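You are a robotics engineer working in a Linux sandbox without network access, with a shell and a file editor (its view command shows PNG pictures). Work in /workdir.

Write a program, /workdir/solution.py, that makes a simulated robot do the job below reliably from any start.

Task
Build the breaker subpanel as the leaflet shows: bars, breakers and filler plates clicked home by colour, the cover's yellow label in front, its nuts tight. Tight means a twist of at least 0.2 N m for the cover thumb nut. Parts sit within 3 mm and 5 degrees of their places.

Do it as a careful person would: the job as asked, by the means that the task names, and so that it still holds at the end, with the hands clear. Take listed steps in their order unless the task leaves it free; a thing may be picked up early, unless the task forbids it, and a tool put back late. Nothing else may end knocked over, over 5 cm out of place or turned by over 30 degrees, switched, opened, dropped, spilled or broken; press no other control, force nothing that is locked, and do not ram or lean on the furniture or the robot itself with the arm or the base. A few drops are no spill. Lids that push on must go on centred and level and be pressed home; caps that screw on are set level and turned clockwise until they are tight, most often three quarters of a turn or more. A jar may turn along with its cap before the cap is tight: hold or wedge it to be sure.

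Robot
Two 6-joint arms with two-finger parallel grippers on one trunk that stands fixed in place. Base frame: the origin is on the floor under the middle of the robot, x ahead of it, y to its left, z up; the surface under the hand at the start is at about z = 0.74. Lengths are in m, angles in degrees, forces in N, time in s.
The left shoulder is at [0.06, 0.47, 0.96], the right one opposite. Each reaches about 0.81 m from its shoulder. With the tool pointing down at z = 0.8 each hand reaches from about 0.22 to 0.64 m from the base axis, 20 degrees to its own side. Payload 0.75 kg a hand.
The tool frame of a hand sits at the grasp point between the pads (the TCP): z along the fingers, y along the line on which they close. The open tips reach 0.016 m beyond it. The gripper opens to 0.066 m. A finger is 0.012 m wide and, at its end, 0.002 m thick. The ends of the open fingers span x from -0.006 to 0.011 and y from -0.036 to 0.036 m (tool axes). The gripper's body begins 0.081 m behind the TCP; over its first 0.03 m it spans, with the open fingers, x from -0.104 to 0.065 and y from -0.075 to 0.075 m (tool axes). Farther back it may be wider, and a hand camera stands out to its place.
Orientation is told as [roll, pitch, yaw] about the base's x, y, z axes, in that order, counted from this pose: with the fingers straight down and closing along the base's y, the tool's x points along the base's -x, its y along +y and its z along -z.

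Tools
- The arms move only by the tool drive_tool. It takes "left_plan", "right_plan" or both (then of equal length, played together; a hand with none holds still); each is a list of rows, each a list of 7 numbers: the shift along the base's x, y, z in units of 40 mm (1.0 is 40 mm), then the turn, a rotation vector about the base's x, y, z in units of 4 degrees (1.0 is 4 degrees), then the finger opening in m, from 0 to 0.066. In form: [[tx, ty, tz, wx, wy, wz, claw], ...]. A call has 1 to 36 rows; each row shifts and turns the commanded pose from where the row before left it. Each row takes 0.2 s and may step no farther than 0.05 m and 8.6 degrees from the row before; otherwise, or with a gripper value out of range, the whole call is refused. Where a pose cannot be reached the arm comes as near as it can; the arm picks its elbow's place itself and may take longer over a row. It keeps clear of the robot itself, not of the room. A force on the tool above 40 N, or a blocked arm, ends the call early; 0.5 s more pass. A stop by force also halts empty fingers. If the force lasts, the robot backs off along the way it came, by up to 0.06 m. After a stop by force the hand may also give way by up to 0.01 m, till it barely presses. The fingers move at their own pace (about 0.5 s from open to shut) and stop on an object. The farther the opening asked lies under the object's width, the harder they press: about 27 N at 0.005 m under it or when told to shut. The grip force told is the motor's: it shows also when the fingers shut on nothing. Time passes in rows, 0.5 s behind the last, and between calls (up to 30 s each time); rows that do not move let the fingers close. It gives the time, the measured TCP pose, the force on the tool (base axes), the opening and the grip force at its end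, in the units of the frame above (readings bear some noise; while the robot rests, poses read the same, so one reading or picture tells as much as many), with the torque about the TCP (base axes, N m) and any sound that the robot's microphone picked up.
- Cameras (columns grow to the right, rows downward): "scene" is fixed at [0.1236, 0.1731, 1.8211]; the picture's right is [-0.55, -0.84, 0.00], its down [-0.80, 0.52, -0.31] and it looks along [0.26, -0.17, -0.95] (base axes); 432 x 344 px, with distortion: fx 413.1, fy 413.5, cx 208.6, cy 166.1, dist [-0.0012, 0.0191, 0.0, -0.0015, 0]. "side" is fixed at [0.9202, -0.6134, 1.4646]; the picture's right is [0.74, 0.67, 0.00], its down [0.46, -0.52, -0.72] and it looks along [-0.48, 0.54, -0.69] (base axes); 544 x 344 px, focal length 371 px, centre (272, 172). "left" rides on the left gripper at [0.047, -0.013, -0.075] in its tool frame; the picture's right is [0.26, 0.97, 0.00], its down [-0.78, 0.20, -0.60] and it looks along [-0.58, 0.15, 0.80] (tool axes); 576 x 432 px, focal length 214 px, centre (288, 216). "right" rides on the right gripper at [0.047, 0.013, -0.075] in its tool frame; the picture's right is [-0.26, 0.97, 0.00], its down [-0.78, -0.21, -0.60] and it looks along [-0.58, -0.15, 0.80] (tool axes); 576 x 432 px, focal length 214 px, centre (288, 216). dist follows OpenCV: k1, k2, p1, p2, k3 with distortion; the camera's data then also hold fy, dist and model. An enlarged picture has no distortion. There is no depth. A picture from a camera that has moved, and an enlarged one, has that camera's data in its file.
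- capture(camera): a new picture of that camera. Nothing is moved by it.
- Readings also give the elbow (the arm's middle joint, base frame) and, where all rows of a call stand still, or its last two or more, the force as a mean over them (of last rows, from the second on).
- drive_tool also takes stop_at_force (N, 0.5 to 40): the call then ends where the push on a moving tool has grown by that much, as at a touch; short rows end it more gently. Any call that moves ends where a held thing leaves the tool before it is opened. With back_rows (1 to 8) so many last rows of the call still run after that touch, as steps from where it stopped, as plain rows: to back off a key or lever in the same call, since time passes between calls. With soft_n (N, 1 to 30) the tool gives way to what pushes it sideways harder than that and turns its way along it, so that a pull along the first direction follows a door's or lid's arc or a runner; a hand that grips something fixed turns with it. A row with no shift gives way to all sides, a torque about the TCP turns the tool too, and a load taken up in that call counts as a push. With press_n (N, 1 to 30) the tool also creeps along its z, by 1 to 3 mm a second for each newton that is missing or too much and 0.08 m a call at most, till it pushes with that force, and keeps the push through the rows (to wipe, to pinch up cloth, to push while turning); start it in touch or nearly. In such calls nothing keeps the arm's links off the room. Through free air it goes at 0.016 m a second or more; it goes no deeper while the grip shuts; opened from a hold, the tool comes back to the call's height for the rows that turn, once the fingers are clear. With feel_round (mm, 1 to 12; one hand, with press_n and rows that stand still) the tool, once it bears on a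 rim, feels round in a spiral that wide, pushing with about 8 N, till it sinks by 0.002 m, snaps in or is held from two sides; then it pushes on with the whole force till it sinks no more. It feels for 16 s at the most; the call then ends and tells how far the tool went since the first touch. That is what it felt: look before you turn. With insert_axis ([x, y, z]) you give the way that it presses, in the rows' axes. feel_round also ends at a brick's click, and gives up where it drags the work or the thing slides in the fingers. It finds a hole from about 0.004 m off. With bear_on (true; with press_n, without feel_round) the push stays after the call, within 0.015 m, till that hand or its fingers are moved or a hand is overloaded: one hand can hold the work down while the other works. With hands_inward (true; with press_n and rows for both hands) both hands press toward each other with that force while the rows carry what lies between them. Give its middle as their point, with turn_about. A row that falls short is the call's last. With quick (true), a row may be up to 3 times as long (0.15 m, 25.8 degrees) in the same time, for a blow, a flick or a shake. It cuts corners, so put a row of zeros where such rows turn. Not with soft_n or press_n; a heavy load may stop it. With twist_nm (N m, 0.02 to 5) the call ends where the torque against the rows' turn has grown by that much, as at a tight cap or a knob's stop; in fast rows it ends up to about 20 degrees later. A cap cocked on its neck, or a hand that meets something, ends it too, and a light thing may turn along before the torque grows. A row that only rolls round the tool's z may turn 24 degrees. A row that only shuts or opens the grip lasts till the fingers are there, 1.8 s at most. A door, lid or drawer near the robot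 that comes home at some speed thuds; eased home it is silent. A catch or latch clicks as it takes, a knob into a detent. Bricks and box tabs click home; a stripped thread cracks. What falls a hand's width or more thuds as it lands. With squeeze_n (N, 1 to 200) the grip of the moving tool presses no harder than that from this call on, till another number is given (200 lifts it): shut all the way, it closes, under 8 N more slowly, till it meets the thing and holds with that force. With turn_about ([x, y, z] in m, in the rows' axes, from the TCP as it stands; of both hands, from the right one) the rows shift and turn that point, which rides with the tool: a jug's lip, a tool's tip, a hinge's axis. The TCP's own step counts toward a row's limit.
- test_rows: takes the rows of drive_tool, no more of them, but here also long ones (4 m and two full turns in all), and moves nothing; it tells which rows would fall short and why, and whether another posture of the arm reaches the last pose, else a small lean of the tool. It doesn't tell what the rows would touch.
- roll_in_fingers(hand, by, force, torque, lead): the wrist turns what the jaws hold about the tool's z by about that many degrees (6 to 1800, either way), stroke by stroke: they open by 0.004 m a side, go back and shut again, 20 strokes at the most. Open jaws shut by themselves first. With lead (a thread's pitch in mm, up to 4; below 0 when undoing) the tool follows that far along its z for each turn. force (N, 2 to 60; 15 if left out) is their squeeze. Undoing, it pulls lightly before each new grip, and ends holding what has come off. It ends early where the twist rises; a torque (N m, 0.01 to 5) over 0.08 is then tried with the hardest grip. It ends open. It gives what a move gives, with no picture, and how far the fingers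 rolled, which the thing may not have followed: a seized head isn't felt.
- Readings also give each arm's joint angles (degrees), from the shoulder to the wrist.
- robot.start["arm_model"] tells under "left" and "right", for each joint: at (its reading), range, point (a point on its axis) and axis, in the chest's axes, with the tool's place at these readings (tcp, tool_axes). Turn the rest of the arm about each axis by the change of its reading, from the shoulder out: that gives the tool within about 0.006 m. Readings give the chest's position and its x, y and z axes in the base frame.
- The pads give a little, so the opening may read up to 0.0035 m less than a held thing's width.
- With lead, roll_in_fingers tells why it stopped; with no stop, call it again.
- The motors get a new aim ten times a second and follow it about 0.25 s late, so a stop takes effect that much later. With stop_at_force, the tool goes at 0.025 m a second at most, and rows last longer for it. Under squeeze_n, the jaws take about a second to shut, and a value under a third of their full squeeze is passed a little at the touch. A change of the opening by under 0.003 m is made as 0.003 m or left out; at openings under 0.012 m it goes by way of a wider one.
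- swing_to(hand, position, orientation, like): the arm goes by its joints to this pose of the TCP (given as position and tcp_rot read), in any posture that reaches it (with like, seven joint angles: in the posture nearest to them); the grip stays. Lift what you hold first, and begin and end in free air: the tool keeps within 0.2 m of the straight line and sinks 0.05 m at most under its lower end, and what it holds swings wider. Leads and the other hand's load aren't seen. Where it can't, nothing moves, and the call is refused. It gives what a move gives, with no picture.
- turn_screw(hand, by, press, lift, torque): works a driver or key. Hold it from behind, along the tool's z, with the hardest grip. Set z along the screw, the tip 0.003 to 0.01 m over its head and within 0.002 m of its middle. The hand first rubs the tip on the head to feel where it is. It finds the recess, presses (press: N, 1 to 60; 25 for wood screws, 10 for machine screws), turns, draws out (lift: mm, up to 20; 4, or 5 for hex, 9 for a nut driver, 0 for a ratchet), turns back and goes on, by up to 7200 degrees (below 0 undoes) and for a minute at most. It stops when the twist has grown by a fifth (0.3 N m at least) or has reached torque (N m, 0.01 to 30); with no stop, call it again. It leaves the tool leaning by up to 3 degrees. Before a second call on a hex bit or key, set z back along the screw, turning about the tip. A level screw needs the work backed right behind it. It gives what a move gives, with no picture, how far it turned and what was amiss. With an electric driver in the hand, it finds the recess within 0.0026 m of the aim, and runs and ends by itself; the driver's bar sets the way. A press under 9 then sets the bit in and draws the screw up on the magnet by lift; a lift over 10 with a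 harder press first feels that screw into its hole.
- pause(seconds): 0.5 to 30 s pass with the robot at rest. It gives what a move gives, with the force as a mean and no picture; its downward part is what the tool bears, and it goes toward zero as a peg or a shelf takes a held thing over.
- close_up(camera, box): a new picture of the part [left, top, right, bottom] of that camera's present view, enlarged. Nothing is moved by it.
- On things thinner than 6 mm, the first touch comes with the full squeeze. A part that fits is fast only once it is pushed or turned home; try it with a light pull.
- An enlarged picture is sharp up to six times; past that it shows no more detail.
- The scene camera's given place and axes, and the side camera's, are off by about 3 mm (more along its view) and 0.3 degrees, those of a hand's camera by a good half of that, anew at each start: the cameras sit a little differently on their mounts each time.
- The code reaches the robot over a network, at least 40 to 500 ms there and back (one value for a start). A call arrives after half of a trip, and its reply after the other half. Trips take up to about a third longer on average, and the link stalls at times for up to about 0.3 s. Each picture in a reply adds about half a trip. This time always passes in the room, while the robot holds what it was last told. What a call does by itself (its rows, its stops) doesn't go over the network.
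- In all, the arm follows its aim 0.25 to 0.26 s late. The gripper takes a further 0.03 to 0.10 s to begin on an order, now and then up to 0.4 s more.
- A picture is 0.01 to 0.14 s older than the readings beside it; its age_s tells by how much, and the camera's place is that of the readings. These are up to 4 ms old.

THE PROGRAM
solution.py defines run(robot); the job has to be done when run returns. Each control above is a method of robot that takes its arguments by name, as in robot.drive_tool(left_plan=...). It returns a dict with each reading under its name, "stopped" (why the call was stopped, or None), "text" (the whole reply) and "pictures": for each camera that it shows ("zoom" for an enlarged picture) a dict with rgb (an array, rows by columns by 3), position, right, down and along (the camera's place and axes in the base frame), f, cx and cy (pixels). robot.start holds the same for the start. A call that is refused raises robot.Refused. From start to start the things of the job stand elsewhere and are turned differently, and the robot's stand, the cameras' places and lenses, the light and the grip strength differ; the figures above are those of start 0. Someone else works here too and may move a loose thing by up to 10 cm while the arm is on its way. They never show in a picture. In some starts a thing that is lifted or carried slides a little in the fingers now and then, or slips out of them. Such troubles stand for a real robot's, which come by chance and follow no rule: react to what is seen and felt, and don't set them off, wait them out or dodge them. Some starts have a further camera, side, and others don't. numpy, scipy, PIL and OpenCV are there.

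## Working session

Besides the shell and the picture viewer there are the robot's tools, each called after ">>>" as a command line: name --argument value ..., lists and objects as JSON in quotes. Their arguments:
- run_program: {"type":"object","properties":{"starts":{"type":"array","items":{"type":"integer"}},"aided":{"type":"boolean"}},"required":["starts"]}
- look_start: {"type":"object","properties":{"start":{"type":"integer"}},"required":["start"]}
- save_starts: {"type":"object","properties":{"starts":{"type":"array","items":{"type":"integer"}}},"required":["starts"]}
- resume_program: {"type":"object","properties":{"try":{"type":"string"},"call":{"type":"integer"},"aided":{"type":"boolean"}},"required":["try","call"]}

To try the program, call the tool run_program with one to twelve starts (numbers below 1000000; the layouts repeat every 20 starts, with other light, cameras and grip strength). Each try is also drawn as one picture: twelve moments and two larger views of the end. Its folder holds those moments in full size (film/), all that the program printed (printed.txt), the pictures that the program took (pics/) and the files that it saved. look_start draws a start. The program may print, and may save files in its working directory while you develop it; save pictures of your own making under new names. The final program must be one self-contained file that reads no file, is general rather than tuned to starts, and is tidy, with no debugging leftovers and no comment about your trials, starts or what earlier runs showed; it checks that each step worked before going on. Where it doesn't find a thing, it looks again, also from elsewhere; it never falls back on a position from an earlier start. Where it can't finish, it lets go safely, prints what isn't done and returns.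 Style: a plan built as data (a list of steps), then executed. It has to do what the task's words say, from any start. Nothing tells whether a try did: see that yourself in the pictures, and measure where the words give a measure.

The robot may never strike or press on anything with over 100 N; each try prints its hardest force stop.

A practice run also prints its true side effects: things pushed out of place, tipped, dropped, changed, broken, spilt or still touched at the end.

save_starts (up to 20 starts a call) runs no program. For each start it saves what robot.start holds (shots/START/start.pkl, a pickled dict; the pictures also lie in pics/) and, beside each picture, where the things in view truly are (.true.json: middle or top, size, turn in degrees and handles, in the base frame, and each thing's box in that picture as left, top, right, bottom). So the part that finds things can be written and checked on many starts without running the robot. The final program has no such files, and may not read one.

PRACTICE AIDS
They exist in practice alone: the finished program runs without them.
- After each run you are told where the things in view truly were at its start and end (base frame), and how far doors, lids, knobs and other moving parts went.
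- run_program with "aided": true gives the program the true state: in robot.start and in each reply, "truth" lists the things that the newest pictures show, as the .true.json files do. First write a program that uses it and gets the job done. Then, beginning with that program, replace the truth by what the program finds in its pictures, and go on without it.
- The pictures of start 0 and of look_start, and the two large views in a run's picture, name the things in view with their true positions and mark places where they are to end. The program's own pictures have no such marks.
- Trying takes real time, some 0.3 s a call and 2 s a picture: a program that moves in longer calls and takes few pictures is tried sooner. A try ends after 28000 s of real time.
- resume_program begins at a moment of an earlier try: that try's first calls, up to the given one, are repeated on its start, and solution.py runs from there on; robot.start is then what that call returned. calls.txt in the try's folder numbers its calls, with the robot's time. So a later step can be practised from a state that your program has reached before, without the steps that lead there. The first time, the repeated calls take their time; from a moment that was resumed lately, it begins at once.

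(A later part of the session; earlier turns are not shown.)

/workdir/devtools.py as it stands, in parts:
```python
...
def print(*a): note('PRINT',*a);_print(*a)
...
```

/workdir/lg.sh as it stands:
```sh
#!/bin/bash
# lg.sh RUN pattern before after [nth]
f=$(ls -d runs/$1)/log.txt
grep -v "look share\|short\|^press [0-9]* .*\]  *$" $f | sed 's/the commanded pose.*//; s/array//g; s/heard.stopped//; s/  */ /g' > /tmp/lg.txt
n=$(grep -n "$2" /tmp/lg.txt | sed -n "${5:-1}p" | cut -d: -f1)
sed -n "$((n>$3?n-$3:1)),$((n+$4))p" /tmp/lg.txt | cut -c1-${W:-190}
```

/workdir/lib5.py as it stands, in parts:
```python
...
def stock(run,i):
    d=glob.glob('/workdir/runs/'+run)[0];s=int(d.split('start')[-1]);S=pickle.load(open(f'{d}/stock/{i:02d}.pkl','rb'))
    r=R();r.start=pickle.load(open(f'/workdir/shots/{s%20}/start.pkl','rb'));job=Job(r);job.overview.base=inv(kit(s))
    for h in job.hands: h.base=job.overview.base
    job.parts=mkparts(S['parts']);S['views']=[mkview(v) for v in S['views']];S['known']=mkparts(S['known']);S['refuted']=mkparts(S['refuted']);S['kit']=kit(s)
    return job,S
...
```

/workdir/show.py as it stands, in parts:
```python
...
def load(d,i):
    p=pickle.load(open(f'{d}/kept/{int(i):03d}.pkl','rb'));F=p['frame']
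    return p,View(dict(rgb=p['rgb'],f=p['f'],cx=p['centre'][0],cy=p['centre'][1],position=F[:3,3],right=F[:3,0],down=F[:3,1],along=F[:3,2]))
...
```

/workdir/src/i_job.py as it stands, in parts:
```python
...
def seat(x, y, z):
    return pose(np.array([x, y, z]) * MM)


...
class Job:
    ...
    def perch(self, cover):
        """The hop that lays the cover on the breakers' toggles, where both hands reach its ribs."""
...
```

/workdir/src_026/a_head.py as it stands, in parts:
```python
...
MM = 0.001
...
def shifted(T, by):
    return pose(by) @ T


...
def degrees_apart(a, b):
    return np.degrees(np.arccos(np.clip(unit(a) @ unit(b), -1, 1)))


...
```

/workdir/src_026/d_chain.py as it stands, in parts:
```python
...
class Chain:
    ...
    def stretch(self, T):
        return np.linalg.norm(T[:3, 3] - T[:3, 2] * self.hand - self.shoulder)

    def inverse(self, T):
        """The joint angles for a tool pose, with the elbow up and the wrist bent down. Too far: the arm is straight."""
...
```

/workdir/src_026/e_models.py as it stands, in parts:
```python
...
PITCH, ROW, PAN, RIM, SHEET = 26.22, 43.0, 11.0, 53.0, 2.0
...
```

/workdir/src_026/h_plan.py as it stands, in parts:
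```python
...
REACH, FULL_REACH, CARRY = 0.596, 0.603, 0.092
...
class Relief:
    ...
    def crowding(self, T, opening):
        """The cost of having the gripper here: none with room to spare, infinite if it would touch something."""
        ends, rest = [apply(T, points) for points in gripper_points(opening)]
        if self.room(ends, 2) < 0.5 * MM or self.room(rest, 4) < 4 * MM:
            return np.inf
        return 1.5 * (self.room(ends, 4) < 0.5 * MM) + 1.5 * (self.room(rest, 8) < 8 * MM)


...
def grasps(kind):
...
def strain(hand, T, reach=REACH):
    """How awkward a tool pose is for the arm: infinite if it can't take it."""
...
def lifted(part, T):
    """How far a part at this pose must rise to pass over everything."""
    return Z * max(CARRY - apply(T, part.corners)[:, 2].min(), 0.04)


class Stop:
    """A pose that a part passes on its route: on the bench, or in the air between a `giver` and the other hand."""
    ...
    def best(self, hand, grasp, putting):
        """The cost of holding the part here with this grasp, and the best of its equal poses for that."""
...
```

```bash
cd /workdir && cat src/e_models.py src/f_survey.py; cat t20.py
```

```text
# ---------------------------------------------------------------- the kit (mm; the origin is on the board, under the box's middle)

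WOOD, BOARD, PINE = (175, 150, 100), (105, 95, 70), (160, 120, 70)
STEEL, SILVER, BRASS, COPPER = (145, 160, 180), (200, 200, 200), (175, 145, 60), (185, 105, 55)
BLACK, SLATE = (50, 50, 54), (62, 64, 70)
COLOURS = {"white": (205, 215, 220), "green": (55, 145, 80), "red": (205, 55, 55), "blue": (60, 100, 190),
           "yellow": (225, 200, 50), "orange": (215, 105, 35), "steel": STEEL, "silver": (190, 205, 225)}
BOTH = (-1, 1)
PITCH, ROW, PAN, RIM, SHEET = 26.22, 43.0, 11.0, 53.0, 2.0
HOLDER, HOLDER_FLOOR, STUD, STUD_TOP, RIB = 121.0, 25.0, (89.0, 134.0), 69.4, 125.0


def roofed(xs, ys, zs, rise, inset, colour):
    (x0, x1), (y0, y1) = sorted(xs), sorted(ys)
    rings = [[(x0 + i, y0 + i, z), (x1 - i, y0 + i, z), (x1 - i, y1 - i, z), (x0 + i, y1 - i, z)]
             for i, z in ((0, zs[1]), (inset, zs[1] + rise))]
    return [block(xs, ys, zs, colour), Solid(*rings, colour, trusted=False)]


def box_model():
    solids = [block((-102, 102), (-147, 147), (0, 4), (70, 82, 95), trusted=False),
              block((-91, 91), (-96.5, 96.5), (4, PAN), SLATE),
              *roofed((-5.3, 5.3), (-96.5, 96.5), (PAN, 19), 3, 3.5, SLATE)]
    for s in BOTH:
        tint, y = COLOURS["white" if s > 0 else "green"], s * HOLDER
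        solids += [block((s * 105, s * 102), (-150, 150), (0, RIM), STEEL),
                   block((-105, 105), (s * 150, s * 147), (0, RIM), STEEL),
                   block(around(s * ROW, 14), (-88, 88), (PAN, PAN + 0.3), COPPER),
                   block((-62, 62), around(y, 21.8), (4, HOLDER_FLOOR), tint),
                   *roofed((s * 80.9, s * 91), (-96.5, 96.5), (PAN, 16.8), 2.5, 3.5, SLATE)]
        solids += [block(around(s * ROW, 28), around(k * PITCH, 2), (PAN, 20), (130, 70, 40)) for k in range(-3, 4)]
        for t in BOTH:
            solids += [block((s * 76, s * 104), (t * 121, t * 149), (RIM - 3, RIM), STEEL),
                       disc((s * STUD[0], t * STUD[1]), 2.2, (RIM, STUD_TOP), SILVER, sides=8),
                       block((-50, 50), (y + t * 6.6, y + t * 10.9), (HOLDER_FLOOR, 28.3), tint),
                       block((t * 55.6, t * 62), around(y, 21.8), (HOLDER_FLOOR, 28.3), tint)]
    return solids


def breaker_model(colour):
    poles = (-0.5, 0.5) if colour == "yellow" else (0,)
    more = PITCH * (len(poles) - 1)
    width, digits = around(0, 24.6 + more), 100 if more else 235
    return [block((-36.8, 36.8), width, (0, 39.7), BLACK), block((-21.7, 21.7), width, (39.7, 57.6), BLACK),
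            block((-3.9, 3.9), around(0, 11.9 + more), (57.6, 68.2), COLOURS[colour]),
            block((-20.15, 20.15), around(0, 21.4 + more), (57.6, 57.85), COLOURS[colour]),
            *[block(around(s * 12.5, 9), around(0, 14), (57.85, 57.9), np.add(COLOURS[colour], digits) / 2, trusted=False)
              for s in BOTH],
            block((-25.3, 25.3), around(0, 24.9 + more), (15.6, 33.9), (255, 255, 255)),
            *[disc((s * 29.55, p * PITCH), 3.5, (39.7, 40), SILVER, sides=8) for s in BOTH for p in poles]]


def bar_model(colour):
    terminals = (np.arange(8) - 3.5) * 12.58
    return [block((-55, 55), (-6, 6), (0, 16), BRASS if colour == "green" else (135, 132, 125)),
            block((-50, 50), (-6.25, 6.25), (9.5, 16.4), COLOURS[colour]),
            *[disc((x, 0), 3.3, (16.4, 18), (175, 175, 175), sides=8) for x in terminals],
            *[disc((x, 5), 2.2, (-6.1, 6.1), (25, 25, 25), axis=1, sides=8) for x in terminals]]


def cover_model(colour):
    sheet, paint = (0, SHEET), (SHEET, SHEET + 0.1)
    solids = [block((-19.6, 19.6), (-92.6, 92.6), sheet, STEEL), block((-11, 11), (-75, 75), paint, (235, 235, 235)),
              block((-97, -75), (-65, 65), paint, COLOURS["yellow"])]
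    for s in BOTH:
        solids += [block((s * 66.5, s * 105), (-92.6, 92.6), sheet, STEEL),
                   block((-105, 105), (s * 92.6, s * 150), sheet, STEEL),
                   block((-39.5, 39.5), around(s * RIB, 11.7), (SHEET, 18.6), STEEL),
                   *[disc((t * STUD[0], s * STUD[1]), 4.1, paint, BLACK, sides=8) for t in BOTH]]
    return solids


def filler_model(colour):
    tint = COLOURS[colour]
    return [block((-22.5, 22.5), (-12.2, 12.2), (0, 5), tint), block((-28, 28), (-12.5, 12.5), (5, 7), tint),
            block((-15.7, 15.7), (-5.9, 5.9), (7, 27.5), tint)]


def nut_model(colour):
    return [disc((0, 0), 12.8, (0, 14), COLOURS[colour]), disc((0, 0), 3.2, (14, 14.1), BLACK, sides=8)]


MODELS = {"bar": bar_model, "breaker": breaker_model, "main": breaker_model, "cover": cover_model,
          "nut": nut_model, "filler": filler_model}
BOARD_SPAN, BOARD_THICK, BATTEN = np.array([(-212, 122), (-470, 400)]), 12.0, 12.0
BOX = box_model()
BENCH = [block(*BOARD_SPAN, (-BOARD_THICK, 0), BOARD, trusted=False),
         block((-260, 600), (-800, 800), (-40, -BOARD_THICK), WOOD, trusted=False),
         *[block(xs, ys, (0, BATTEN), PINE, trusted=False) for xs, ys in (
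             ((-22, -12), (-447, -219)), ((47, 57), (-447, -219)), ((-97, -67), (-406, -396)), ((-97, -67), (-268, -258)),
             ((-120, -105), (-40, 40)), ((105, 120), (-40, 40)), ((-40, 40), (-165, -150)), ((-40, 40), (150, 165)))]]


class Part:
    """A part of the kit and where it was last seen: `home` if it is fitted, `tumbled` if it isn't flat on the bench."""

    def __init__(self, kind, colour, T, tumbled=False):
        self.kind, self.colour, self.T, self.tumbled, self.home = kind, colour, T, tumbled, False

    def __str__(self):
        return f"{self.colour} {self.kind}"

    @property
    def solids(self):
        return model(self.kind, self.colour)

    @property
    def corners(self):
        return np.vstack([solid.corners for solid in self.solids])

    @property
    def middle(self):
        return apply(self.T, (self.corners.min(0) + self.corners.max(0)) / 2)

    @property
    def upright(self):
        return self.T[2, 2] > 0.9


def solids_of(parts):
    return [pair for part in parts for pair in placed(part.solids, part.T)]


@cache
def model(kind, colour):
    return MODELS[kind](colour)


def rests(kind, colour):
    """The ways in which a part can lie on the board, each with the turn after which it looks the same again."""
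    if kind == "cover":
        return [(pose(Z * BATTEN * MM), 360)]
    if kind == "nut":
        return [(np.eye(4), 10)]
    if kind == "filler":
        return [(np.eye(4), 180)]
    return [(np.eye(4), 180), (pose(Z * model(kind, colour)[0].corners[:, 1].max(), turn(X, 90)), 360)]


@cache
def symmetries(kind):
    return [pose(axes=turn(Z, angle)) for angle in range(0, 360, {"cover": 360, "nut": 15}.get(kind, 180))]


def aspects(kind):
    """Orientations that show a part from all its sides."""
    return [pose(axes=turn(X, tilt) @ turn(Z, yaw)) for tilt in np.arange(0, 100 if kind == "cover" else 181, 22.5)
            for yaw in np.arange(0, 360 / len(symmetries(kind)), 22.6 / max(np.sin(np.radians(tilt)), 0.01))]


def ground(place):
    """The height of what carries a loose part here: the board, or the table beside it."""
    on_board = ((place[:2] > BOARD_SPAN[:, 0] * MM) & (place[:2] < BOARD_SPAN[:, 1] * MM)).all()
    return 0.0 if on_board else -BOARD_THICK * MM


TIP = np.array([3.0, 0.0, 15.5]) * MM


def finger_model(width):
    sections = [(15.5, -2.5, 8.5, 0, 2.5), (-35, -16, 21, 2.5, 20), (-57, -21, 33, 3, 23), (-81, -15, 30, 3, 24)]
    rings = [[[(x, s * (width / 2 + y), z) for x, y in ((x0, y0), (x1, y0), (x1, y1), (x0, y1))]
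              for z, x0, x1, y0, y1 in sections] for s in BOTH]
    return [Solid(a, b, BLACK, trusted=False) for finger in rings for a, b in zip(finger, finger[1:])]


# ---------------------------------------------------------------- finding things with the fixed camera

def top_view(views, xs, ys, z):
    """What the views show on a level, as an array over these x and y."""
    points = np.stack(np.broadcast_arrays(xs[:, None], ys[None], z), -1)
    image, best = np.full(points.shape, 100, np.float32), np.zeros(points.shape[:2])
    for view in views:
        pixels = view.project(points)
        margin = np.minimum(pixels, view.size - pixels).min(-1)
        better = margin > best
        image[better], best[better] = view.colours(pixels)[better], margin[better]
    return image


def features(colours):
    """Two channels of hue, in which board, table and shadows are nearly alike, and one of brightness."""
    r, g, b = np.moveaxis(np.log(np.asarray(colours, np.float32) + 15), -1, 0)
    return np.stack([r - g, b - (r + g) / 2, 0.5 * np.maximum(np.maximum(r, g), b)], -1)


def correlation(image, template, mask):
    """Normalised correlation, with a mask for each channel. Flat stretches of the image score low."""
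    def sums(values, kernel):
        return cv2.matchTemplate(np.ascontiguousarray(values), np.ascontiguousarray(kernel), cv2.TM_CCORR)
    area = mask.sum((0, 1))
    template = template - (template * mask).sum((0, 1)) / area
    own_spread = ((template ** 2 + 1e-4) * mask).sum()
    spread = sums(image ** 2, mask) - sum(sums(image[..., c], mask[..., c]) ** 2 / area[c] for c in range(3))
    return sums(image, template * mask) / np.sqrt(own_spread * (np.maximum(spread, 0) + 0.1 * own_spread))


def masks(body, ring):
    """Hue counts on a body and round it, brightness on the body alone."""
    body = body.astype(np.float32)
    wider = cv2.dilate(body, np.ones((2 * ring + 1,) * 2))
    return np.dstack([wider, wider, body])


def likenesses(views, solids, rest, period, span, count, level=None, layer=0.02):
    """The poses, with a score for each, at which the views look most like this body's top layer seen from above."""
    corners = apply(rest, np.vstack([solid.corners for solid in solids]))
    grain = np.clip(np.ptp(corners, axis=0).max() / 65, 2 * MM, 5 * MM)
    middle = (corners.min(0) + corners.max(0)) / 2 * [1, 1, 0]
    half = int(np.linalg.norm((corners - middle)[:, :2], axis=1).max() / grain) + 4
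    steps = np.arange(-half, half + 1) * grain
    grid = np.stack(np.broadcast_arrays(steps[:, None], steps[None], -10.0), -1)
    depth, colour, _ = cast(middle + 10 * Z, grid.reshape(-1, 3), placed(solids, rest))
    height = 10 - 10 * depth
    colour[~np.isfinite(depth)] = BOARD
    if level is None:
        level = np.median(height[colour.max(1) > 140])
    sheets = [cv2.GaussianBlur(features(colour).reshape(grid.shape), (0, 0), 0.8),
              masks((height > level - layer).reshape(grid.shape[:2]), 2)]
    xs, ys = [np.arange(low - half * grain, high + half * grain, grain) for low, high in span]
    image = cv2.GaussianBlur(features(top_view(views, xs, ys, level)), (0, 0), 0.6)
    yaws = np.arange(0, period, 10 if half * grain < 0.06 else 6)
    scores = [correlation(image, *[cv2.warpAffine(sheet, cv2.getRotationMatrix2D((half, half), float(yaw), 1),
                                                  grid.shape[:2]) for sheet in sheets]) for yaw in yaws]
    best, which = np.max(scores, 0), np.argmax(scores, 0)
    peaks = np.argwhere(best == cv2.dilate(best, np.ones((9, 9))))
    return [(best[i, j], pose((xs[i + half], ys[j + half], 0), turn(Z, yaws[which[i, j]])) @ shifted(rest, -middle))
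            for i, j in sorted(peaks, key=lambda peak: -best[tuple(peak)])[:count]]


def resemblance(view, part, others):
    """How well the picture agrees with the part at its pose (up to 1); not at all if it does as well without it."""
    pixels = np.clip(view.project(apply(part.T, part.corners)), 0, view.size)
    low, high = pixels.min(0), pixels.max(0)
    step = max((high - low).max(), 10) / 50
    grid = np.stack(np.meshgrid(*[np.arange(a - 5 * step, b + 5 * step, step) for a, b in zip(low, high)]), -1)
    depth, colour = expected_colours(view, grid.reshape(-1, 2), placed(part.solids, part.T))
    behind, backdrop = expected_colours(view, grid.reshape(-1, 2), others)
    body = depth < behind
    colour[~body] = backdrop[~body]
    mask = masks(body.reshape(grid.shape[:2]), 4) * view.shows(grid)[..., None]
    if mask[..., 2].sum() < 20:
        return 0.0
    seen, *expected = [cv2.GaussianBlur(features(c).reshape(mask.shape), (0, 0), 0.8)
                       for c in (view.colours(grid), colour, backdrop)]
    with_it, without = [float(correlation(seen, template, mask)[0, 0]) for template in expected]
    return with_it * (with_it > without + 0.06)


def framing(view, points):
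    """The box for a close-up that holds these points."""
    pixels = view.project(points)
    low, high = pixels.min(0), pixels.max(0)
    half = np.clip(((high - low) / view.size).max(), 1 / 6, 1) * view.size / 2
    middle = np.clip((low + high) / 2, half, view.size - half)
    return [int(v) for v in (*(middle - half), *(middle + half))]


def region(middle, half):
    return np.asarray(middle) + np.array([(i, j, k) for i in BOTH for j in BOTH for k in BOTH]) * half


class Overview:
    """The fixed camera, with its place told by the box: `base` takes the robot's base frame to the box's."""

    def __init__(self, robot, camera):
        self.robot, self.camera = robot, camera
        self.correction = self.base = pose(-Z * (TABLE + BOARD_THICK * MM))

    def whole(self):
        return View(self.robot.capture(camera=self.camera)["pictures"][self.camera], self.correction)

    def close_up(self, points):
        box = framing(View(self.robot.start["pictures"][self.camera], self.correction), points)
        return View(self.robot.close_up(camera=self.camera, box=box)["pictures"]["zoom"], self.correction)

    def find_box(self):
        for _, T in likenesses([self.whole()], BOX, np.eye(4), 360, [(0.25, 0.8), (-0.4, 0.4)], 3, 0.025):
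            view = self.close_up(apply(T, region((0, 0, 0.03), (0.13, 0.17, 0.03))))
            found = fit([view], BOX, T, freedom([8, 8, 3], [0.3, 0.3, 2.5]), placed(BENCH, T))
            found = fit([view], BOX, found.T, freedom(3, 0.3), placed(BENCH, T))
            if found.share > 0.5:
                self.correction = inv(found.T) @ self.correction
                self.base = inv(pose(found.T[:3, 3], turn(Z, heading(found.T[:3, 0])))) @ self.base
                return True
        return False

    def follow(self, landmarks, others):
        """Makes up for the board having slid on the table, and tells how far that was."""
        view = self.close_up(region((0, 0, 0.03), (0.13, 0.17, 0.03)))
        for shift in (3, 12):
            found = fit([view], landmarks, np.eye(4), freedom([shift, shift, 0], [0, 0, shift / 5]), others)
            note("follow %.2f" % found.share, found.T[:3, 3] / MM, np.degrees(rotvec(found.T)))  #dev
            if found.share > 0.5:
                self.correction = inv(found.T) @ self.correction
                return np.linalg.norm(found.T[:3, 3]) + 0.2 * np.linalg.norm(rotvec(found.T))
        return 0.0

    def tiles(self):
        return [self.close_up(region((x, y, 0.03), (0.11, 0.13, 0.03)))
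                for y in np.linspace(-0.46, 0.38, 5) for x in (-0.16, 0.05)]


TABLE = 0.74
SEARCHED, NEAR, CLEAR = [(-0.235, 0.17), (-0.59, 0.51)], 0.08, 1.1
FLAT, ANY_WAY = freedom([3, 3, 0], [0, 0, 4]), freedom([3, 3, 4], 8)


def tint_of(views, part, others):
    """How much the coloured faces of a breaker look like each colour, as far as they can be seen."""
    points = apply(part.T, np.vstack([region((0, 0, 0.063), (0.002, 0.004, 0.003)),
                                      region((0, 0, 0.0577), (0.016, 0.009, 0))]))
    seen = []
    for view in views:
        pixels = view.project(points)
        _, colour, _ = cast(view.eye, view.rays(pixels), placed(part.solids, part.T) + others)
        shown = view.shows(pixels, 2) & (colour == COLOURS[part.colour]).all(1)
        seen += list(view.colours(pixels)[shown])
    hue = np.log(np.reshape(seen, (-1, 3)) + 15)
    hue = (hue - hue.mean(1, keepdims=True)).sum(0) / (len(seen) + 2)
    return {name: hue @ unit(np.log(tint) - np.log(tint).mean()) for name, tint in COLOURS.items()}


def over_box(place):
    return (np.abs(place[:2]) < (0.11, 0.155)).all()


def overlapping(a, b):
    return any((solid.planes[:, :3] @ apply(inv(p.T), q.middle) - solid.planes[:, 3] < 4 * MM).all()
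               for p, q in ((a, b), (b, a)) for solid in p.solids) or np.linalg.norm(a.middle - b.middle) < 0.015


def nearest(views, part):
    """The views that show a part best."""
    views = sorted(views, key=lambda view: np.linalg.norm(view.project(part.middle) - view.size / 2))
    return views[:4 if part.kind == "cover" else 1]


def merit(views, part, scenery, free):
    """Fits a part to the views, and tells how well they bear it out."""
    found = fit(nearest(views, part), part.solids, part.T, free, scenery, part.middle, 4, 1000 if part.tumbled else 400)
    part.T = found.T
    return resemblance(nearest(views, part)[0], part, scenery) + found.share / 2


def still_there(views, part, parts):
    scenery = placed(BOX + BENCH, np.eye(4)) + solids_of(other for other in parts if other is not part)
    return merit(views, part, scenery, FLAT) > 0.95


def flat_sightings(views, kind, colour, count):
    """Where the views look like this part, standing or lying on the bench."""
    parts = [Part(kind, colour, T) for rest, period in rests(kind, colour)
             for score, T in likenesses(views, model(kind, colour), rest, period, SEARCHED, count) if score > 0.4]
    return [Part(kind, colour, shifted(part.T, Z * ground(part.middle))) for part in parts if not over_box(part.middle)]


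def tumbled_sightings(views, kind, colour, place, known, relief):
    """Where the views look like this part near a place, any way up and resting on whatever is there."""
    eye, place = views[0].eye, np.append(place[:2], 0.03)
    frame = pose(place, Rotation.align_vectors([eye - place], [Z])[0].as_matrix())
    squared = [copy(view) for view in views]
    for view in squared:
        view.frame = inv(frame) @ view.frame
    centred = pose(-Part(kind, colour, np.eye(4)).middle)
    found = [sighting for aspect in aspects(kind) for sighting in likenesses(
        squared, model(kind, colour), aspect @ centred, 360, [(-NEAR, NEAR)] * 2, 4, 0.0, 1.0)]
    parts = []
    for _, T in sorted(found, key=lambda sighting: -sighting[0]):
        part = Part(kind, colour, frame @ T, True)
        ray = unit(part.middle - eye)
        if (len(parts) < 24 and sum(np.linalg.norm(np.cross(other.middle - eye, ray)) < 0.012 for other in parts) < 6
                and all(np.linalg.norm(np.cross(other.middle - eye, ray)) > 0.008 for other in known)):
            points = part.middle + (apply(part.T, part.corners) - part.middle) * [0.75, 0.75, 1]
            clear = [d for d in np.arange(-0.15, 0.1, MM) if relief.room(points + d * ray) > 0]
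            parts += [Part(kind, colour, shifted(part.T, d * ray), True) for d in clear[-1:]]
    return parts


def accept(views, sightings, wanted, known, refuted, least):
    """Takes the best sightings of wanted kinds, the clear ones first: they may explain or partly hide the others."""
    parts = []

    def welcome(part):
        room = sum(kind == part.kind for kind, _ in wanted) > sum(other.kind == part.kind for other in parts)
        return room and not any(overlapping(part, other) for other in known + parts)

    def score(part):
        doubts = sum(other.kind == part.kind and np.linalg.norm(other.middle - part.middle) < 0.008 for other in refuted)
        scenery = placed(BOX + BENCH, np.eye(4)) + solids_of(known + parts)
        return merit(views, part, scenery, ANY_WAY if part.tumbled else FLAT) - 0.1 * (doubts + part.tumbled)

    while True:
        scores, before = {part: score(part) for part in filter(welcome, sightings)}, len(parts)
        sightings = sorted((part for part in scores if scores[part] > 0.5), key=lambda part: -scores[part])
        for part in sightings:
            needed = CLEAR if len(parts) > before else least
            if scores[part] > needed and welcome(part) and score(part) > needed:
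                parts.append(part)
                if part.tumbled or scores[part] < CLEAR: note("   accept", part, "T" * part.tumbled, "%.2f" % scores[part], part.middle / MM, "tilt %.0f" % degrees_apart(part.T[:3, 2], Z))  #dev
        if len(parts) == before:
            return parts


def lacking(wanted, parts):
    return list((Counter(wanted) - Counter((part.kind, part.colour) for part in parts)).elements())


def tell_colours(views, parts, wanted, known):
    """Shares out the wanted colours among the breakers by the tint of their toggles."""
    breakers, colours = [part for part in parts if part.kind == "breaker"], [c for k, c in wanted if k == "breaker"]
    scenery = placed(BOX + BENCH, np.eye(4)) + solids_of(known)
    tints = [tint_of(views, part, scenery + solids_of(p for p in parts if p is not part)) for part in breakers]
    if breakers:
        for i, j in zip(*linear_sum_assignment([[-tint[colour] for colour in colours] for tint in tints])):
            breakers[i].colour = colours[j]
    return parts


def survey(views, kit, known, refuted, places, base):
    """Finds the kit's parts that aren't known: flat on the bench, or tumbled near the (kind, place) pairs given."""
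    wanted = lacking(kit, known)
    sightings = [part for sort in sorted(set(wanted)) for part in flat_sightings(views, *sort, 4 + kit.count(sort))]
    clear = tell_colours(views, accept(views, sightings, wanted, known, refuted, CLEAR), wanted, known)
    relief = Relief(known + clear, base)
    for kind, colour in sorted(set(lacking(wanted, clear))):
        for place in (place for sought, place in places if sought == kind):
            sightings += tumbled_sightings(views, kind, colour, place, known + clear, relief)
    others = accept(views, sightings, lacking(wanted, clear), known + clear, refuted, 0.85)
    return tell_colours(views, clear + others, wanted, known)
"""offline planner test: t20.py N... (one arg = verbose)"""
import sys,glob,pickle,time
exec(''.join(open(f).read() for f in sorted(glob.glob('/workdir/src/*.py'))))
exec(open('/workdir/devtools.py').read());print=_print;note=lambda *a:None
def kit(s): o=OFF[s%20];return pose((.49+o[0],.005+o[1],.752))
class R: pass
def desc(h,T):
    t=T@h.grasp.T;q=np.degrees(h.hand.inverse(t));return '(%4d,%4d) ln%2d s%.3f q%4d%4d%5d'%(*(T[:2,3]*1000),degrees_apart(t[:3,2],-Z),h.hand.stretch(t),*q[3:])
def setup(s):
    r=R();r.start=pickle.load(open(f'shots/{s%20}/start.pkl','rb'));job=Job(r);job.overview.base=inv(kit(s))
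    for h in job.hands: h.base=job.overview.base
    job.parts=[Part(*p) for p in pickle.load(open(f'v/parts{s}.pkl','rb'))];return job
if __name__=='__main__':
  for s in map(int,sys.argv[1:]):
    job=setup(s);n=0;T0=time.time()
    for step in PLAN:
        if step.action=='tighten': continue
        for k in range(5):
            t0=time.time()
            if step.kind=="cover": p=job.spare(step)[0];h=job.perch(p);print(s,"cover",h.end[:3,3],desc(h,h.start),desc(h,h.end));p.T=step.place;p.home=True;break
            try: p,h=job.choose(step)
            except Setback as e:
                p=[p for p in job.parts if not p.home and (p.kind,p.colour)==step[1:3]][0];print(s,'NO WAY',p,step.place[:2,3]*1000);p.T=step.place;p.home=True;break
            n+=1
            if len(sys.argv)==2 or (step.kind=='filler' and step.place[0,3]>0) or (p.kind=='bar' and not p.upright) or h.hand.stretch(h.end@h.grasp.T)>.58: print(s,'%-14s'%p,'UL'[not p.upright],h.hand.side[0],'w%d'%h.grasp.width,desc(h,h.start),'->',desc(h,h.end),'%.1fs'%(time.time()-t0))
            p.T=h.end
            if h.stop.giver:
                c,h=job.way(p,step.place,3,h.hand);print(s,"   over",h.hand.side,desc(h,h.start),"->",desc(h,h.end));p.T=h.end
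            if h.stop.T is step.place:
                p.home=True;p.T=step.place
                if p.kind=='nut': _,hh,g,y=max((stroke(x,p,job.relief(p)) for x in job.hands),key=lambda w:w[0]);print(s,'   nut',p.T[:2,3]*1000,h.hand.side,hh.side,'stroke',y[0]-y[-1],'lean %.0f'%degrees_apart(g.T[:3,2],-Z))
                break
    print(s,'hops',n,'%.0fs'%(time.time()-T0))
```

```bash
cd /workdir && grep -h "TIGHT" runs/026*/log.txt; for d in runs/026*; do echo "== $d"; grep -c DROP $d/log.txt; grep "PRINT" $d/log.txt | grep -v "slipped out" | cut -c1-100 | sort | uniq -c; done
```

```text
TIGHT True True
TIGHT True True
TIGHT True True
TIGHT True True
== runs/026_start121
14
      1 PRINT Not done ('lay', 'cover', 'steel')
      1 PRINT blue breaker: the fingers do not get to it; looking again
      1 PRINT red breaker: the fingers do not get to it; looking again
      6 PRINT steel cover: no hand gets to it; looking again
== runs/026_start122
3
      1 PRINT Not done ('click', 'breaker', 'blue')
      1 PRINT Not done ('click', 'breaker', 'green')
      6 PRINT blue breaker: no hand gets to it; looking again
      6 PRINT green breaker: no hand gets to it; looking again
== runs/026_start123
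9
      1 PRINT Not done ('click', 'bar', 'green')
      6 PRINT green bar: no hand gets to it; looking again
== runs/026_start125
11
      1 PRINT green breaker: the fingers have missed it; looking again
      1 PRINT silver nut: it is not where it was; looking again
== runs/026_start126
7
      1 PRINT Not done ('click', 'breaker', 'blue')
      1 PRINT Not done ('click', 'breaker', 'green')
      6 PRINT blue breaker: no hand gets to it; looking again
      1 PRINT green breaker: it does not go in; looking again
== runs/026_start128
6
      1 PRINT Not done ('click', 'breaker', 'red')
      1 PRINT green breaker: the fingers do not get to it; looking again
      6 PRINT red breaker: no hand gets to it; looking again
== runs/026_start129
12
      1 PRINT Not done ('start', 'nut', 'silver')
      1 PRINT silver nut: it is not where it was; looking again
== runs/026_start131
12
      1 PRINT Not done ('click', 'breaker', 'green')
      6 PRINT green breaker: no hand gets to it; looking again
      2 PRINT green breaker: the fingers have missed it; looking again
== runs/026_start134
9
      2 PRINT Not done ('start', 'nut', 'silver')
      1 PRINT red breaker: it does not click home; looking again
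      1 PRINT red breaker: it is not where it was; looking again
      1 PRINT silver nut: it does not go in; looking again
      1 PRINT silver nut: it does not sit level on its stud; looking again
      1 PRINT silver nut: it does not stand as it was put; looking again
      4 PRINT silver nut: it is not where it was; looking again
== runs/026_start135
13
      1 PRINT green bar: it is not where it was; looking again
== runs/026_start137
12
      1 PRINT Not done ('start', 'nut', 'silver')
== runs/026_start138
8
      1 PRINT Not done ('click', 'breaker', 'blue')
      6 PRINT blue breaker: no hand gets to it; looking again
      1 PRINT green bar: it is not where it was; looking again
```

```bash
cd /workdir && ./lg.sh '026*121' 'steel cover: no hand' 12 12; ls runs/026*121/stock; cat > t38.py <<'E'
exec(open('/workdir/lib5.py').read());note=print
import os
n=len(os.listdir(glob.glob('runs/026*121')[0]+'/stock'))
job,S=stock('026*121',n-1)
cover=[p for p in job.parts if p.kind=='cover'][0]
print(cover.T, cover.tumbled)
relief=job.relief(cover)
for hand in job.hands:
  for g in grasps('cover'):
    t=cover.T@g.T
    s0=strain(hand,t)
    row=[]
    for y in (0,-15,-30,-40,-48):
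        e=seat(-33,y,PAN+69.4)@g.T
        row.append('%.3f/%.1f'%(hand.stretch(e),strain(hand,e)))
    if hand.stretch(t)<.61: print(hand.side,'lean %.0f'%degrees_apart(t[:3,2],-Z),np.round(t[:3,2],1),'st %.3f %.3f strain %.1f crowd %.1f'%(hand.stretch(t),hand.stretch(shifted(t,lifted(cover,cover.T))),s0,relief.crowding(t,g.opening)),row,np.degrees(hand.inverse(t)))
E
python3 t38.py
```

```text
gripped 12.2 expected 12
 [pic 83 t 1570]
in hand share 0.64 0.64 n 92 [-0.6 0.9 0.9] [ 0.6 -0.9 -0.2] at [-44.8 -55.7 75.7] tilt 1 w 12.2
 TRUE fifteen amp breaker [-45.0 -56.0 76.0] yaw 90.0 tilt 1 foot 41
land [-0.6 0.1 0.5]
lowered [0.8 1.2 1.4] [ 0.1 -0.2 0.1]
 snap None []
press 21 [-1.0 -0.3 -2.1] [ 0.4 0.7 -0.4] F [-0.2 -1.5 26.1] snap 
 [pic 84 t 1586]
sight blue breaker share 0.75 n 119 like 0.92 [-0.2 0.4 0.5] [ 0.4 -0.2 -0.1]
 TRUE fifteen amp breaker [-44.0 -53.0 47.0] yaw 90.0 tilt 0 foot 12
RESULT blue breaker [-0.2 0.4 0.5] [ 0.4 -0.2 -0.1]
PRINT steel cover: no hand gets to it; looking again
follow 0.83 [0.0 0.1 0.0] [ 0.0 -0.0 0.0]
stock: searched [] found [] have 20
[stock 18 t 1545]
PRINT steel cover: no hand gets to it; looking again
follow 0.83 [ 0.0 -0.0 0.0] [ 0.0 -0.0 0.0]
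stock: searched [] found [] have 20
[stock 19 t 1545]
PRINT steel cover: no hand gets to it; looking again
follow 0.83 [-0.0 0.0 0.0] [ 0.0 -0.0 -0.0]
stock: searched [] found [] have 20
[stock 20 t 1545]
PRINT steel cover: no hand gets to it; looking again
00.pkl
01.pkl
02.pkl
03.pkl
04.pkl
05.pkl
06.pkl
07.pkl
08.pkl
09.pkl
10.pkl
11.pkl
12.pkl
13.pkl
14.pkl
15.pkl
16.pkl
17.pkl
18.pkl
19.pkl
20.pkl
21.pkl
22.pkl
23.pkl
[[ 1.0 -0.0  0.0 -0.0]
 [ 0.0  1.0 -0.0 -0.3]
 [-0.0  0.0  1.0  0.0]
 [ 0.0  0.0  0.0  1.0]] False
right lean 50 [-0.0  0.8 -0.6] st 0.530 0.527 strain 3.5 crowd inf ['0.587/7.5', '0.579/5.9', '0.572/4.9', '0.567/4.5', '0.563/4.2'] [-0.7 57.0 69.1 55.5 68.3 60.5]
right lean 40 [-0.0  0.6 -0.8] st 0.528 0.529 strain 2.4 crowd 0.0 ['0.602/inf', '0.594/7.8', '0.586/5.8', '0.581/5.0', '0.576/4.4'] [ 2.1 53.7 69.9 45.8 63.7 68.1]
right lean 25 [-0.0  0.4 -0.9] st 0.530 0.535 strain 1.2 crowd 0.0 ['0.631/inf', '0.622/inf', '0.613/inf', '0.608/inf', '0.603/inf'] [ 7.0 50.9 69.0 28.9 60.3 82.3]
right lean 10 [-0.0  0.2 -1.0] st 0.539 0.547 strain 0.6 crowd 0.0 ['0.666/inf', '0.656/inf', '0.646/inf', '0.640/inf', '0.635/inf'] [12.5 50.8 65.5 11.1 62.0 97.3]
right lean 0 [-0.0  0.0 -1.0] st 0.548 0.556 strain 0.5 crowd 0.0 ['0.690/inf', '0.680/inf', '0.670/inf', '0.664/inf', '0.659/inf'] [ 16.2  52.4  61.6   0.0  66.0 106.1]
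right lean 10 [ 0.0 -0.2 -1.0] st 0.559 0.567 strain 1.0 crowd 0.0 ['0.716/inf', '0.705/inf', '0.695/inf', '0.688/inf', '0.682/inf'] [ 19.8  55.2  56.4  -9.9  72.0 113.0]
right lean 20 [ 0.0 -0.3 -0.9] st 0.572 0.578 strain 2.4 crowd 0.0 ['0.740/inf', '0.729/inf', '0.718/inf', '0.711/inf', '0.706/inf'] [ 23.1  59.5  49.7 -18.7  79.5 117.8]
right lean 30 [ 0.0 -0.5 -0.9] st 0.586 0.590 strain 5.8 crowd 0.0 ['0.764/inf', '0.752/inf', '0.741/inf', '0.734/inf', '0.728/inf'] [ 26.1  65.4  40.7 -26.7  88.3 120.2]
right lean 35 [ 0.0 -0.6 -0.8] st 0.593 0.596 strain inf crowd 0.0 ['0.775/inf', '0.763/inf', '0.752/inf', '0.745/inf', '0.739/inf'] [ 27.5  69.3  34.7 -30.7  93.3 120.3]
right lean 40 [ 0.0 -0.6 -0.8] st 0.601 0.602 strain inf crowd 0.0 ['0.786/inf', '0.774/inf', '0.763/inf', '0.755/inf', '0.749/inf'] [ 28.7  74.4  26.4 -34.9  99.2 119.1]
right lean 45 [ 0.0 -0.7 -0.7] st 0.608 0.607 strain inf crowd 0.0 ['0.796/inf', '0.784/inf', '0.772/inf', '0.765/inf', '0.759/inf'] [ 29.8  83.0  11.2 -40.0 107.3 114.9]
right lean 40 [ 0.0 -0.6 -0.8] st 0.603 0.603 strain inf crowd 0.0 ['0.789/inf', '0.777/inf', '0.766/inf', '0.758/inf', '0.752/inf'] [ 29.1  76.8  22.3 -34.9 100.7 -61.6]
right lean 25 [ 0.0 -0.4 -0.9] st 0.581 0.586 strain 3.5 crowd 0.0 ['0.756/inf', '0.745/inf', '0.734/inf', '0.726/inf', '0.721/inf'] [ 25.2  63.2  44.0 -22.6  84.4 -60.4]
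right lean 10 [ 0.0 -0.2 -1.0] st 0.561 0.568 strain 0.7 crowd 0.0 ['0.720/inf', '0.709/inf', '0.698/inf', '0.692/inf', '0.686/inf'] [ 20.4  55.8  55.5  -9.8  72.5 -66.5]
right lean 0 [-0.0  0.0 -1.0] st 0.550 0.558 strain 0.3 crowd 0.0 ['0.695/inf', '0.684/inf', '0.674/inf', '0.668/inf', '0.662/inf'] [ 16.8  52.7  60.9   0.0  66.4 -73.3]
right lean 10 [-0.0  0.2 -1.0] st 0.540 0.548 strain 0.5 crowd 0.0 ['0.670/inf', '0.660/inf', '0.650/inf', '0.644/inf', '0.639/inf'] [ 13.1  51.0  64.9  11.0  62.3 -82.0]
right lean 20 [-0.0  0.3 -0.9] st 0.534 0.540 strain 0.9 crowd 0.0 ['0.646/inf', '0.637/inf', '0.627/inf', '0.622/inf', '0.617/inf'] [  9.4  50.5  67.8  22.8  60.4 -91.9]
right lean 30 [-0.0  0.5 -0.9] st 0.529 0.534 strain 1.7 crowd 0.0 ['0.624/inf', '0.615/inf', '0.607/inf', '0.601/inf', '0.597/inf'] [   5.8   51.3   69.4   34.7   60.9 -102.0]
right lean 35 [-0.0  0.6 -0.8] st 0.528 0.531 strain 2.2 crowd 0.0 ['0.614/inf', '0.605/inf', '0.597/inf', '0.592/6.1', '0.587/5.3'] [   4.2   52.2   69.8   40.4   62.1 -106.8]
right lean 40 [-0.0  0.6 -0.8] st 0.528 0.529 strain 2.8 crowd 0.0 ['0.605/inf', '0.596/inf', '0.588/6.0', '0.583/5.1', '0.579/4.5'] [   2.6   53.3   69.9   45.7   63.7 -111.2]
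right lean 45 [-0.0  0.7 -0.7] st 0.529 0.528 strain 3.4 crowd 0.0 ['0.597/inf', '0.588/6.7', '0.581/5.3', '0.576/4.6', '0.572/4.2'] [   1.1   54.7   69.7   50.8   65.8 -115.3]
right lean 50 [-0.0  0.8 -0.6] st 0.530 0.527 strain 4.0 crowd inf ['0.589/7.9', '0.582/6.1', '0.574/5.1', '0.569/4.6', '0.565/4.3'] [  -0.3   56.4   69.3   55.6   68.3 -119.0]
right lean 55 [-0.0  0.8 -0.6] st 0.532 0.527 strain 4.8 crowd inf ['0.583/7.3', '0.576/6.1', '0.568/5.3', '0.563/4.9', '0.560/4.7'] [  -1.5   58.3   68.5   60.0   71.0 -122.2]
right lean 60 [-0.0  0.9 -0.5] st 0.534 0.527 strain 5.5 crowd inf ['0.578/7.4', '0.571/6.4', '0.564/5.8', '0.559/5.6', '0.556/5.4'] [  -2.6   60.4   67.4   64.1   74.1 -124.9]
```

```bash
cd /workdir && cat > t38.py <<'E'
exec(open('/workdir/lib5.py').read());note=print
import os
n=len(os.listdir(glob.glob('runs/026*121')[0]+'/stock'))
job,S=stock('026*121',n-1)
print(S['base'][:3,3]/MM, job.overview.base[:3,3]/MM)
K=[pickle.load(open(f,'rb')) for f in sorted(glob.glob('runs/026*121/kept/*'))[-12:]]
for k in K: print(k['side'],k['error'][:3]/MM,np.degrees(k['error'][3:9]))
cover=[p for p in job.parts if p.kind=='cover'][0]
relief=job.relief(cover)
hand=job.hands[1];hand.base=S['base'];hand.error=[k for k in K if k['side']=='right'][-1]['error']
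for g in grasps('cover'):
    t=cover.T@g.T
    s0=strain(hand,t)
    row=[]
    for y in (0,-15,-30,-40,-48):
        E=seat(-33,y,PAN+69.4);e=E@g.T
        row.append('%.3f %.3f/%.1f/%.1f'%(hand.stretch(e),hand.stretch(shifted(e,lifted(cover,E))),strain(hand,e),max(relief.crowding(e,o) for o in (g.width+2,g.release))))
    if t[1,2]>.5: print('lean %.0f'%degrees_apart(t[:3,2],-Z),'strain %.1f crowd %.1f'%(s0,relief.crowding(t,g.opening)),row)
E
python3 t38.py; ./lg.sh '024*101' 'HOP cover' 0 45; ./lg.sh '024*119' 'HOP cover' 0 3
```

```text
[-586.3  -15.4 -753.8] [-590.0   -5.0 -752.0]
right [-0.1  8.5  2.0] [-0.4 -0.2  0.8  1.1 -0.3  0.3]
right [-0.1  8.5  2.0] [-0.4 -0.2  0.8  1.1 -0.3  0.3]
right [-0.1  8.5  2.0] [-0.4 -0.2  0.8  1.1 -0.3  0.3]
right [-0.8  9.3  1.5] [-0.5 -0.3  0.8  1.1 -0.2  0.2]
right [-1.0  9.5  1.3] [-0.6 -0.3  0.8  1.1 -0.2  0.2]
left [-0.8 10.7  1.3] [ 0.7  0.0  0.2 -1.7  0.9  0.6]
left [-1.4 10.1  1.3] [ 0.7  0.0  0.2 -1.7  0.9  0.6]
left [-1.4 10.2  1.4] [ 0.7  0.0  0.3 -1.7  0.9  0.6]
left [-1.4 10.3  1.4] [ 0.7  0.0  0.3 -1.7  0.9  0.6]
right [-1.6 10.2  1.2] [-0.6 -0.3  0.8  1.1 -0.2  0.2]
right [-1.5 10.3  1.0] [-0.6 -0.3  0.8  1.1 -0.2  0.2]
right [-1.4 10.3  1.0] [-0.6 -0.3  0.8  1.1 -0.2  0.2]
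lean 50 strain 3.5 crowd inf ['0.585 0.587/6.9/0.0', '0.577 0.579/5.6/0.0', '0.569 0.571/4.7/0.0', '0.565 0.566/4.3/0.0', '0.561 0.563/4.0/0.0']
lean 40 strain 2.4 crowd 0.0 ['0.600 0.603/inf/0.0', '0.591 0.595/7.0/0.0', '0.583 0.587/5.4/0.0', '0.578 0.582/4.6/0.0', '0.574 0.578/4.1/0.0']
lean 35 strain 2.2 crowd 0.0 ['0.612 0.616/inf/0.0', '0.603 0.608/inf/0.0', '0.595 0.599/6.9/0.0', '0.589 0.594/5.7/0.0', '0.585 0.590/4.9/0.0']
lean 40 strain 2.8 crowd 0.0 ['0.603 0.606/inf/0.0', '0.594 0.598/7.4/0.0', '0.586 0.590/5.6/0.0', '0.581 0.585/4.7/0.0', '0.577 0.581/4.1/0.0']
lean 45 strain 3.4 crowd 0.0 ['0.594 0.597/8.5/0.0', '0.586 0.589/6.2/0.0', '0.578 0.581/5.0/0.0', '0.573 0.576/4.3/0.0', '0.569 0.572/3.9/0.0']
lean 50 strain 4.0 crowd inf ['0.587 0.589/7.2/0.0', '0.579 0.581/5.7/0.0', '0.571 0.574/4.8/0.0', '0.566 0.569/4.4/0.0', '0.563 0.565/4.1/0.0']
lean 55 strain 4.8 crowd inf ['0.581 0.582/6.8/0.0', '0.573 0.574/5.8/0.0', '0.566 0.567/5.1/0.0', '0.561 0.562/4.8/0.0', '0.557 0.558/4.6/0.0']
lean 60 strain 5.5 crowd inf ['0.576 0.576/7.0/0.0', '0.568 0.569/6.1/0.0', '0.561 0.561/5.7/0.0', '0.557 0.557/5.5/0.0', '0.553 0.553/5.4/0.0']
HOP cover right lean 40 [-33.0 -48.0 80.4] 917.8
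 [pic 66 t 926]
sight steel cover share 0.79 n 340 like 0.75 [-1.8 -0.9 -2.9] [-0.3 0.2 0.0]
 TRUE panel cover [ -5.0 -320.0 21.0] yaw -90.0 tilt 0 foot 12
land [ 1.5 -0.6 1.6]
land [-1.7 -0.5 -0.7]
land [2.1 0.1 1.7]
land [-0.8 0.6 -1.3]
gripped 38.5 expected 39.2
 [pic 67 t 945]
in hand share 0.82 n 394 [-0.3 0.6 0.4] [ 0.1 0.0 -0.0] at [-33.1 -47.9 102.1] [ 0.4 0.3 -0.1] w 38.5
 TRUE panel cover [-34.0 -48.0 112.0] yaw -90.0 tilt 0 foot 101
set [0.0 0.2 0.0]
 [pic 68 t 953]
sight steel cover share 0.79 n 366 like 0.83 [-0.1 0.4 -0.1] [-0.0 0.0 -0.0]
 TRUE panel cover [-33.0 -48.0 91.0] yaw -90.0 tilt 0 foot 81
 [pic 69 t 962]
sight steel cover share 0.76 n 262 like 0.68 [ 2.0 -0.7 -2.2] [ 0.6 -0.9 0.4]
 TRUE panel cover [-33.0 -48.0 91.0] yaw -90.0 tilt 0 foot 81
 [pic 70 t 968]
sight steel cover share 0.75 n 289 like 0.82 [-1.1 0.5 1.3] [-0.8 1.0 -0.5]
 TRUE panel cover [-33.0 -48.0 91.0] yaw -90.0 tilt 0 foot 81
land [-0.3 -0.2 0.5]
land [ 0.5 -0.5 0.9]
carried [([-1.9, -1.4, -3.3]), ([-2.2, -0.1, -2.9])] [11.799999999999999, 11.799999999999999]
 [pic 71 t 978]
in hand share 0.75 n 220 [0.2 1.8 2.5] [-0.3 -0.2 0.1] at [-1.4 0.3 88.1] [-0.3 0.2 0.1] w 11.8
 TRUE panel cover [-3.0 0.0 99.0] yaw -90.0 tilt 0 foot 89
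 [pic 72 t 978]
in hand share 0.79 n 263 [0.7 0.8 2.4] [ 0.4 -0.5 0.0] at [-1.4 0.6 88.3] [ 0.1 -0.1 0.5] w 11.8
 TRUE panel cover [-3.0 1.0 99.0] yaw -90.0 tilt 0 foot 89
carried [([0.2, 0.1, 1.8]), ([0.1, 1.0, 2.1])] [11.799999999999999, 11.799999999999999]
 [pic 73 t 990]
sight steel cover share 0.79 n 214 like 0.86 [-1.3 -0.5 1.4] [-0.2 0.5 -0.2]
 TRUE panel cover [-2.0 0.0 63.0] yaw -90.0 tilt 0 foot 54
RESULT steel cover [-1.1 0.1 0.3] [-0.3 0.1 -0.2]
 [pic 74 t 993]
sight steel cover share 0.77 n 226 like 0.86 [ 0.4 -0.6 -0.5] [ 0.4 -0.1 0.3]
 TRUE panel cover [-2.0 0.0 63.0] yaw -90.0 tilt 0 foot 54
RESULT steel cover [-0.7 -0.5 -0.2] [0.1 0.0 0.1]

HOP silver nut U cost 9 right w 25.6 lean 10 10 [-172.9 -275.6 -0.0] [ -89.0 -134.0 55.0] t 993.0
 [pic 75 t 1007]
sight silver nut share 0.95 n 35 like 0.76 [-1.6 -0.3 -0.8] [-0.0 0.1 0.0]
land [-0.4 0.1 -1.2]
gripped 24.8 expected 25.6
HOP cover right lean 40 [-33.0 -48.0 80.4] 1088.5
 [pic 69 t 1094]
sight steel cover share 0.83 n 373 like 0.85 [-2.7 -0.6 -1.1] [-0.1 0.0 -0.5]
 TRUE panel cover [ -5.0 -320.0 21.0] yaw -90.0 tilt 0 foot 12
```

```bash
cd /workdir && cat >> t38.py <<'E'
for h in job.hands: h.reading=dict(h.reading,clock=0)
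try: job.perch(cover)
except Setback as e: print(e)
st=Stop(cover,cover.T,relief)
for g in grasps('cover'):
    t=cover.T@g.T
    if t[1,2]>.5: print('lean %.0f'%degrees_apart(t[:3,2],-Z),st.best(hand,g,False)[0],strain(hand,shifted(t,st.rise),FULL_REACH),np.degrees(hand.inverse(shifted(t,st.rise))),[relief.crowding(t,o) for o in (g.width+2,g.opening)])
print(np.degrees(hand.chain.limits))
print([(str(p),p.middle/MM) for p in job.parts if not p.home])
E
python3 t38.py | tail -16
```

```text
no hand gets to it
lean 50 inf 3.5299375255620866 [-0.7 47.0 71.5 53.3 72.7 67.0] [inf, inf]
lean 40 inf 2.39546399654783 [ 2.0 44.5 70.8 43.2 69.7 74.5] [inf, np.float64(0.0)]
lean 35 inf 2.120736514242644 [   4.1   43.4   69.8   37.8   68.9 -100.7] [inf, np.float64(0.0)]
lean 40 inf 2.659445455761856 [   2.5   44.2   70.6   43.2   69.8 -104.8] [inf, np.float64(0.0)]
lean 45 inf 3.261865202039809 [   1.0   45.2   71.1   48.4   71.1 -108.7] [inf, np.float64(0.0)]
lean 50 inf 3.926044403645504 [  -0.3   46.5   71.4   53.3   72.7 -112.3] [inf, inf]
lean 55 inf 4.650268024089807 [  -1.6   48.1   71.5   58.1   74.8 -115.7] [inf, inf]
lean 60 inf 5.43317521807834 [  -2.7   49.8   71.4   62.6   77.1 -118.7] [inf, inf]
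[[-175.0  175.0]
 [-104.0   70.0]
 [   2.0  178.0]
 [-175.0  175.0]
 [-105.0  126.0]
 [-175.0  175.0]]
[('steel cover', array([  -3.8, -319.1,   21.3])), ('silver nut', array([-171.9, -217.8,    7.1])), ('silver nut', array([-172.0, -160.0,    7.0])), ('silver nut', array([-171.7, -275.7,    7.0])), ('silver nut', array([-164.6, -338.6,    7.1])), ('orange filler', array([-173.3, -446.0,   13.8])), ('orange filler', array([-173.4, -391.0,   13.8]))]
```

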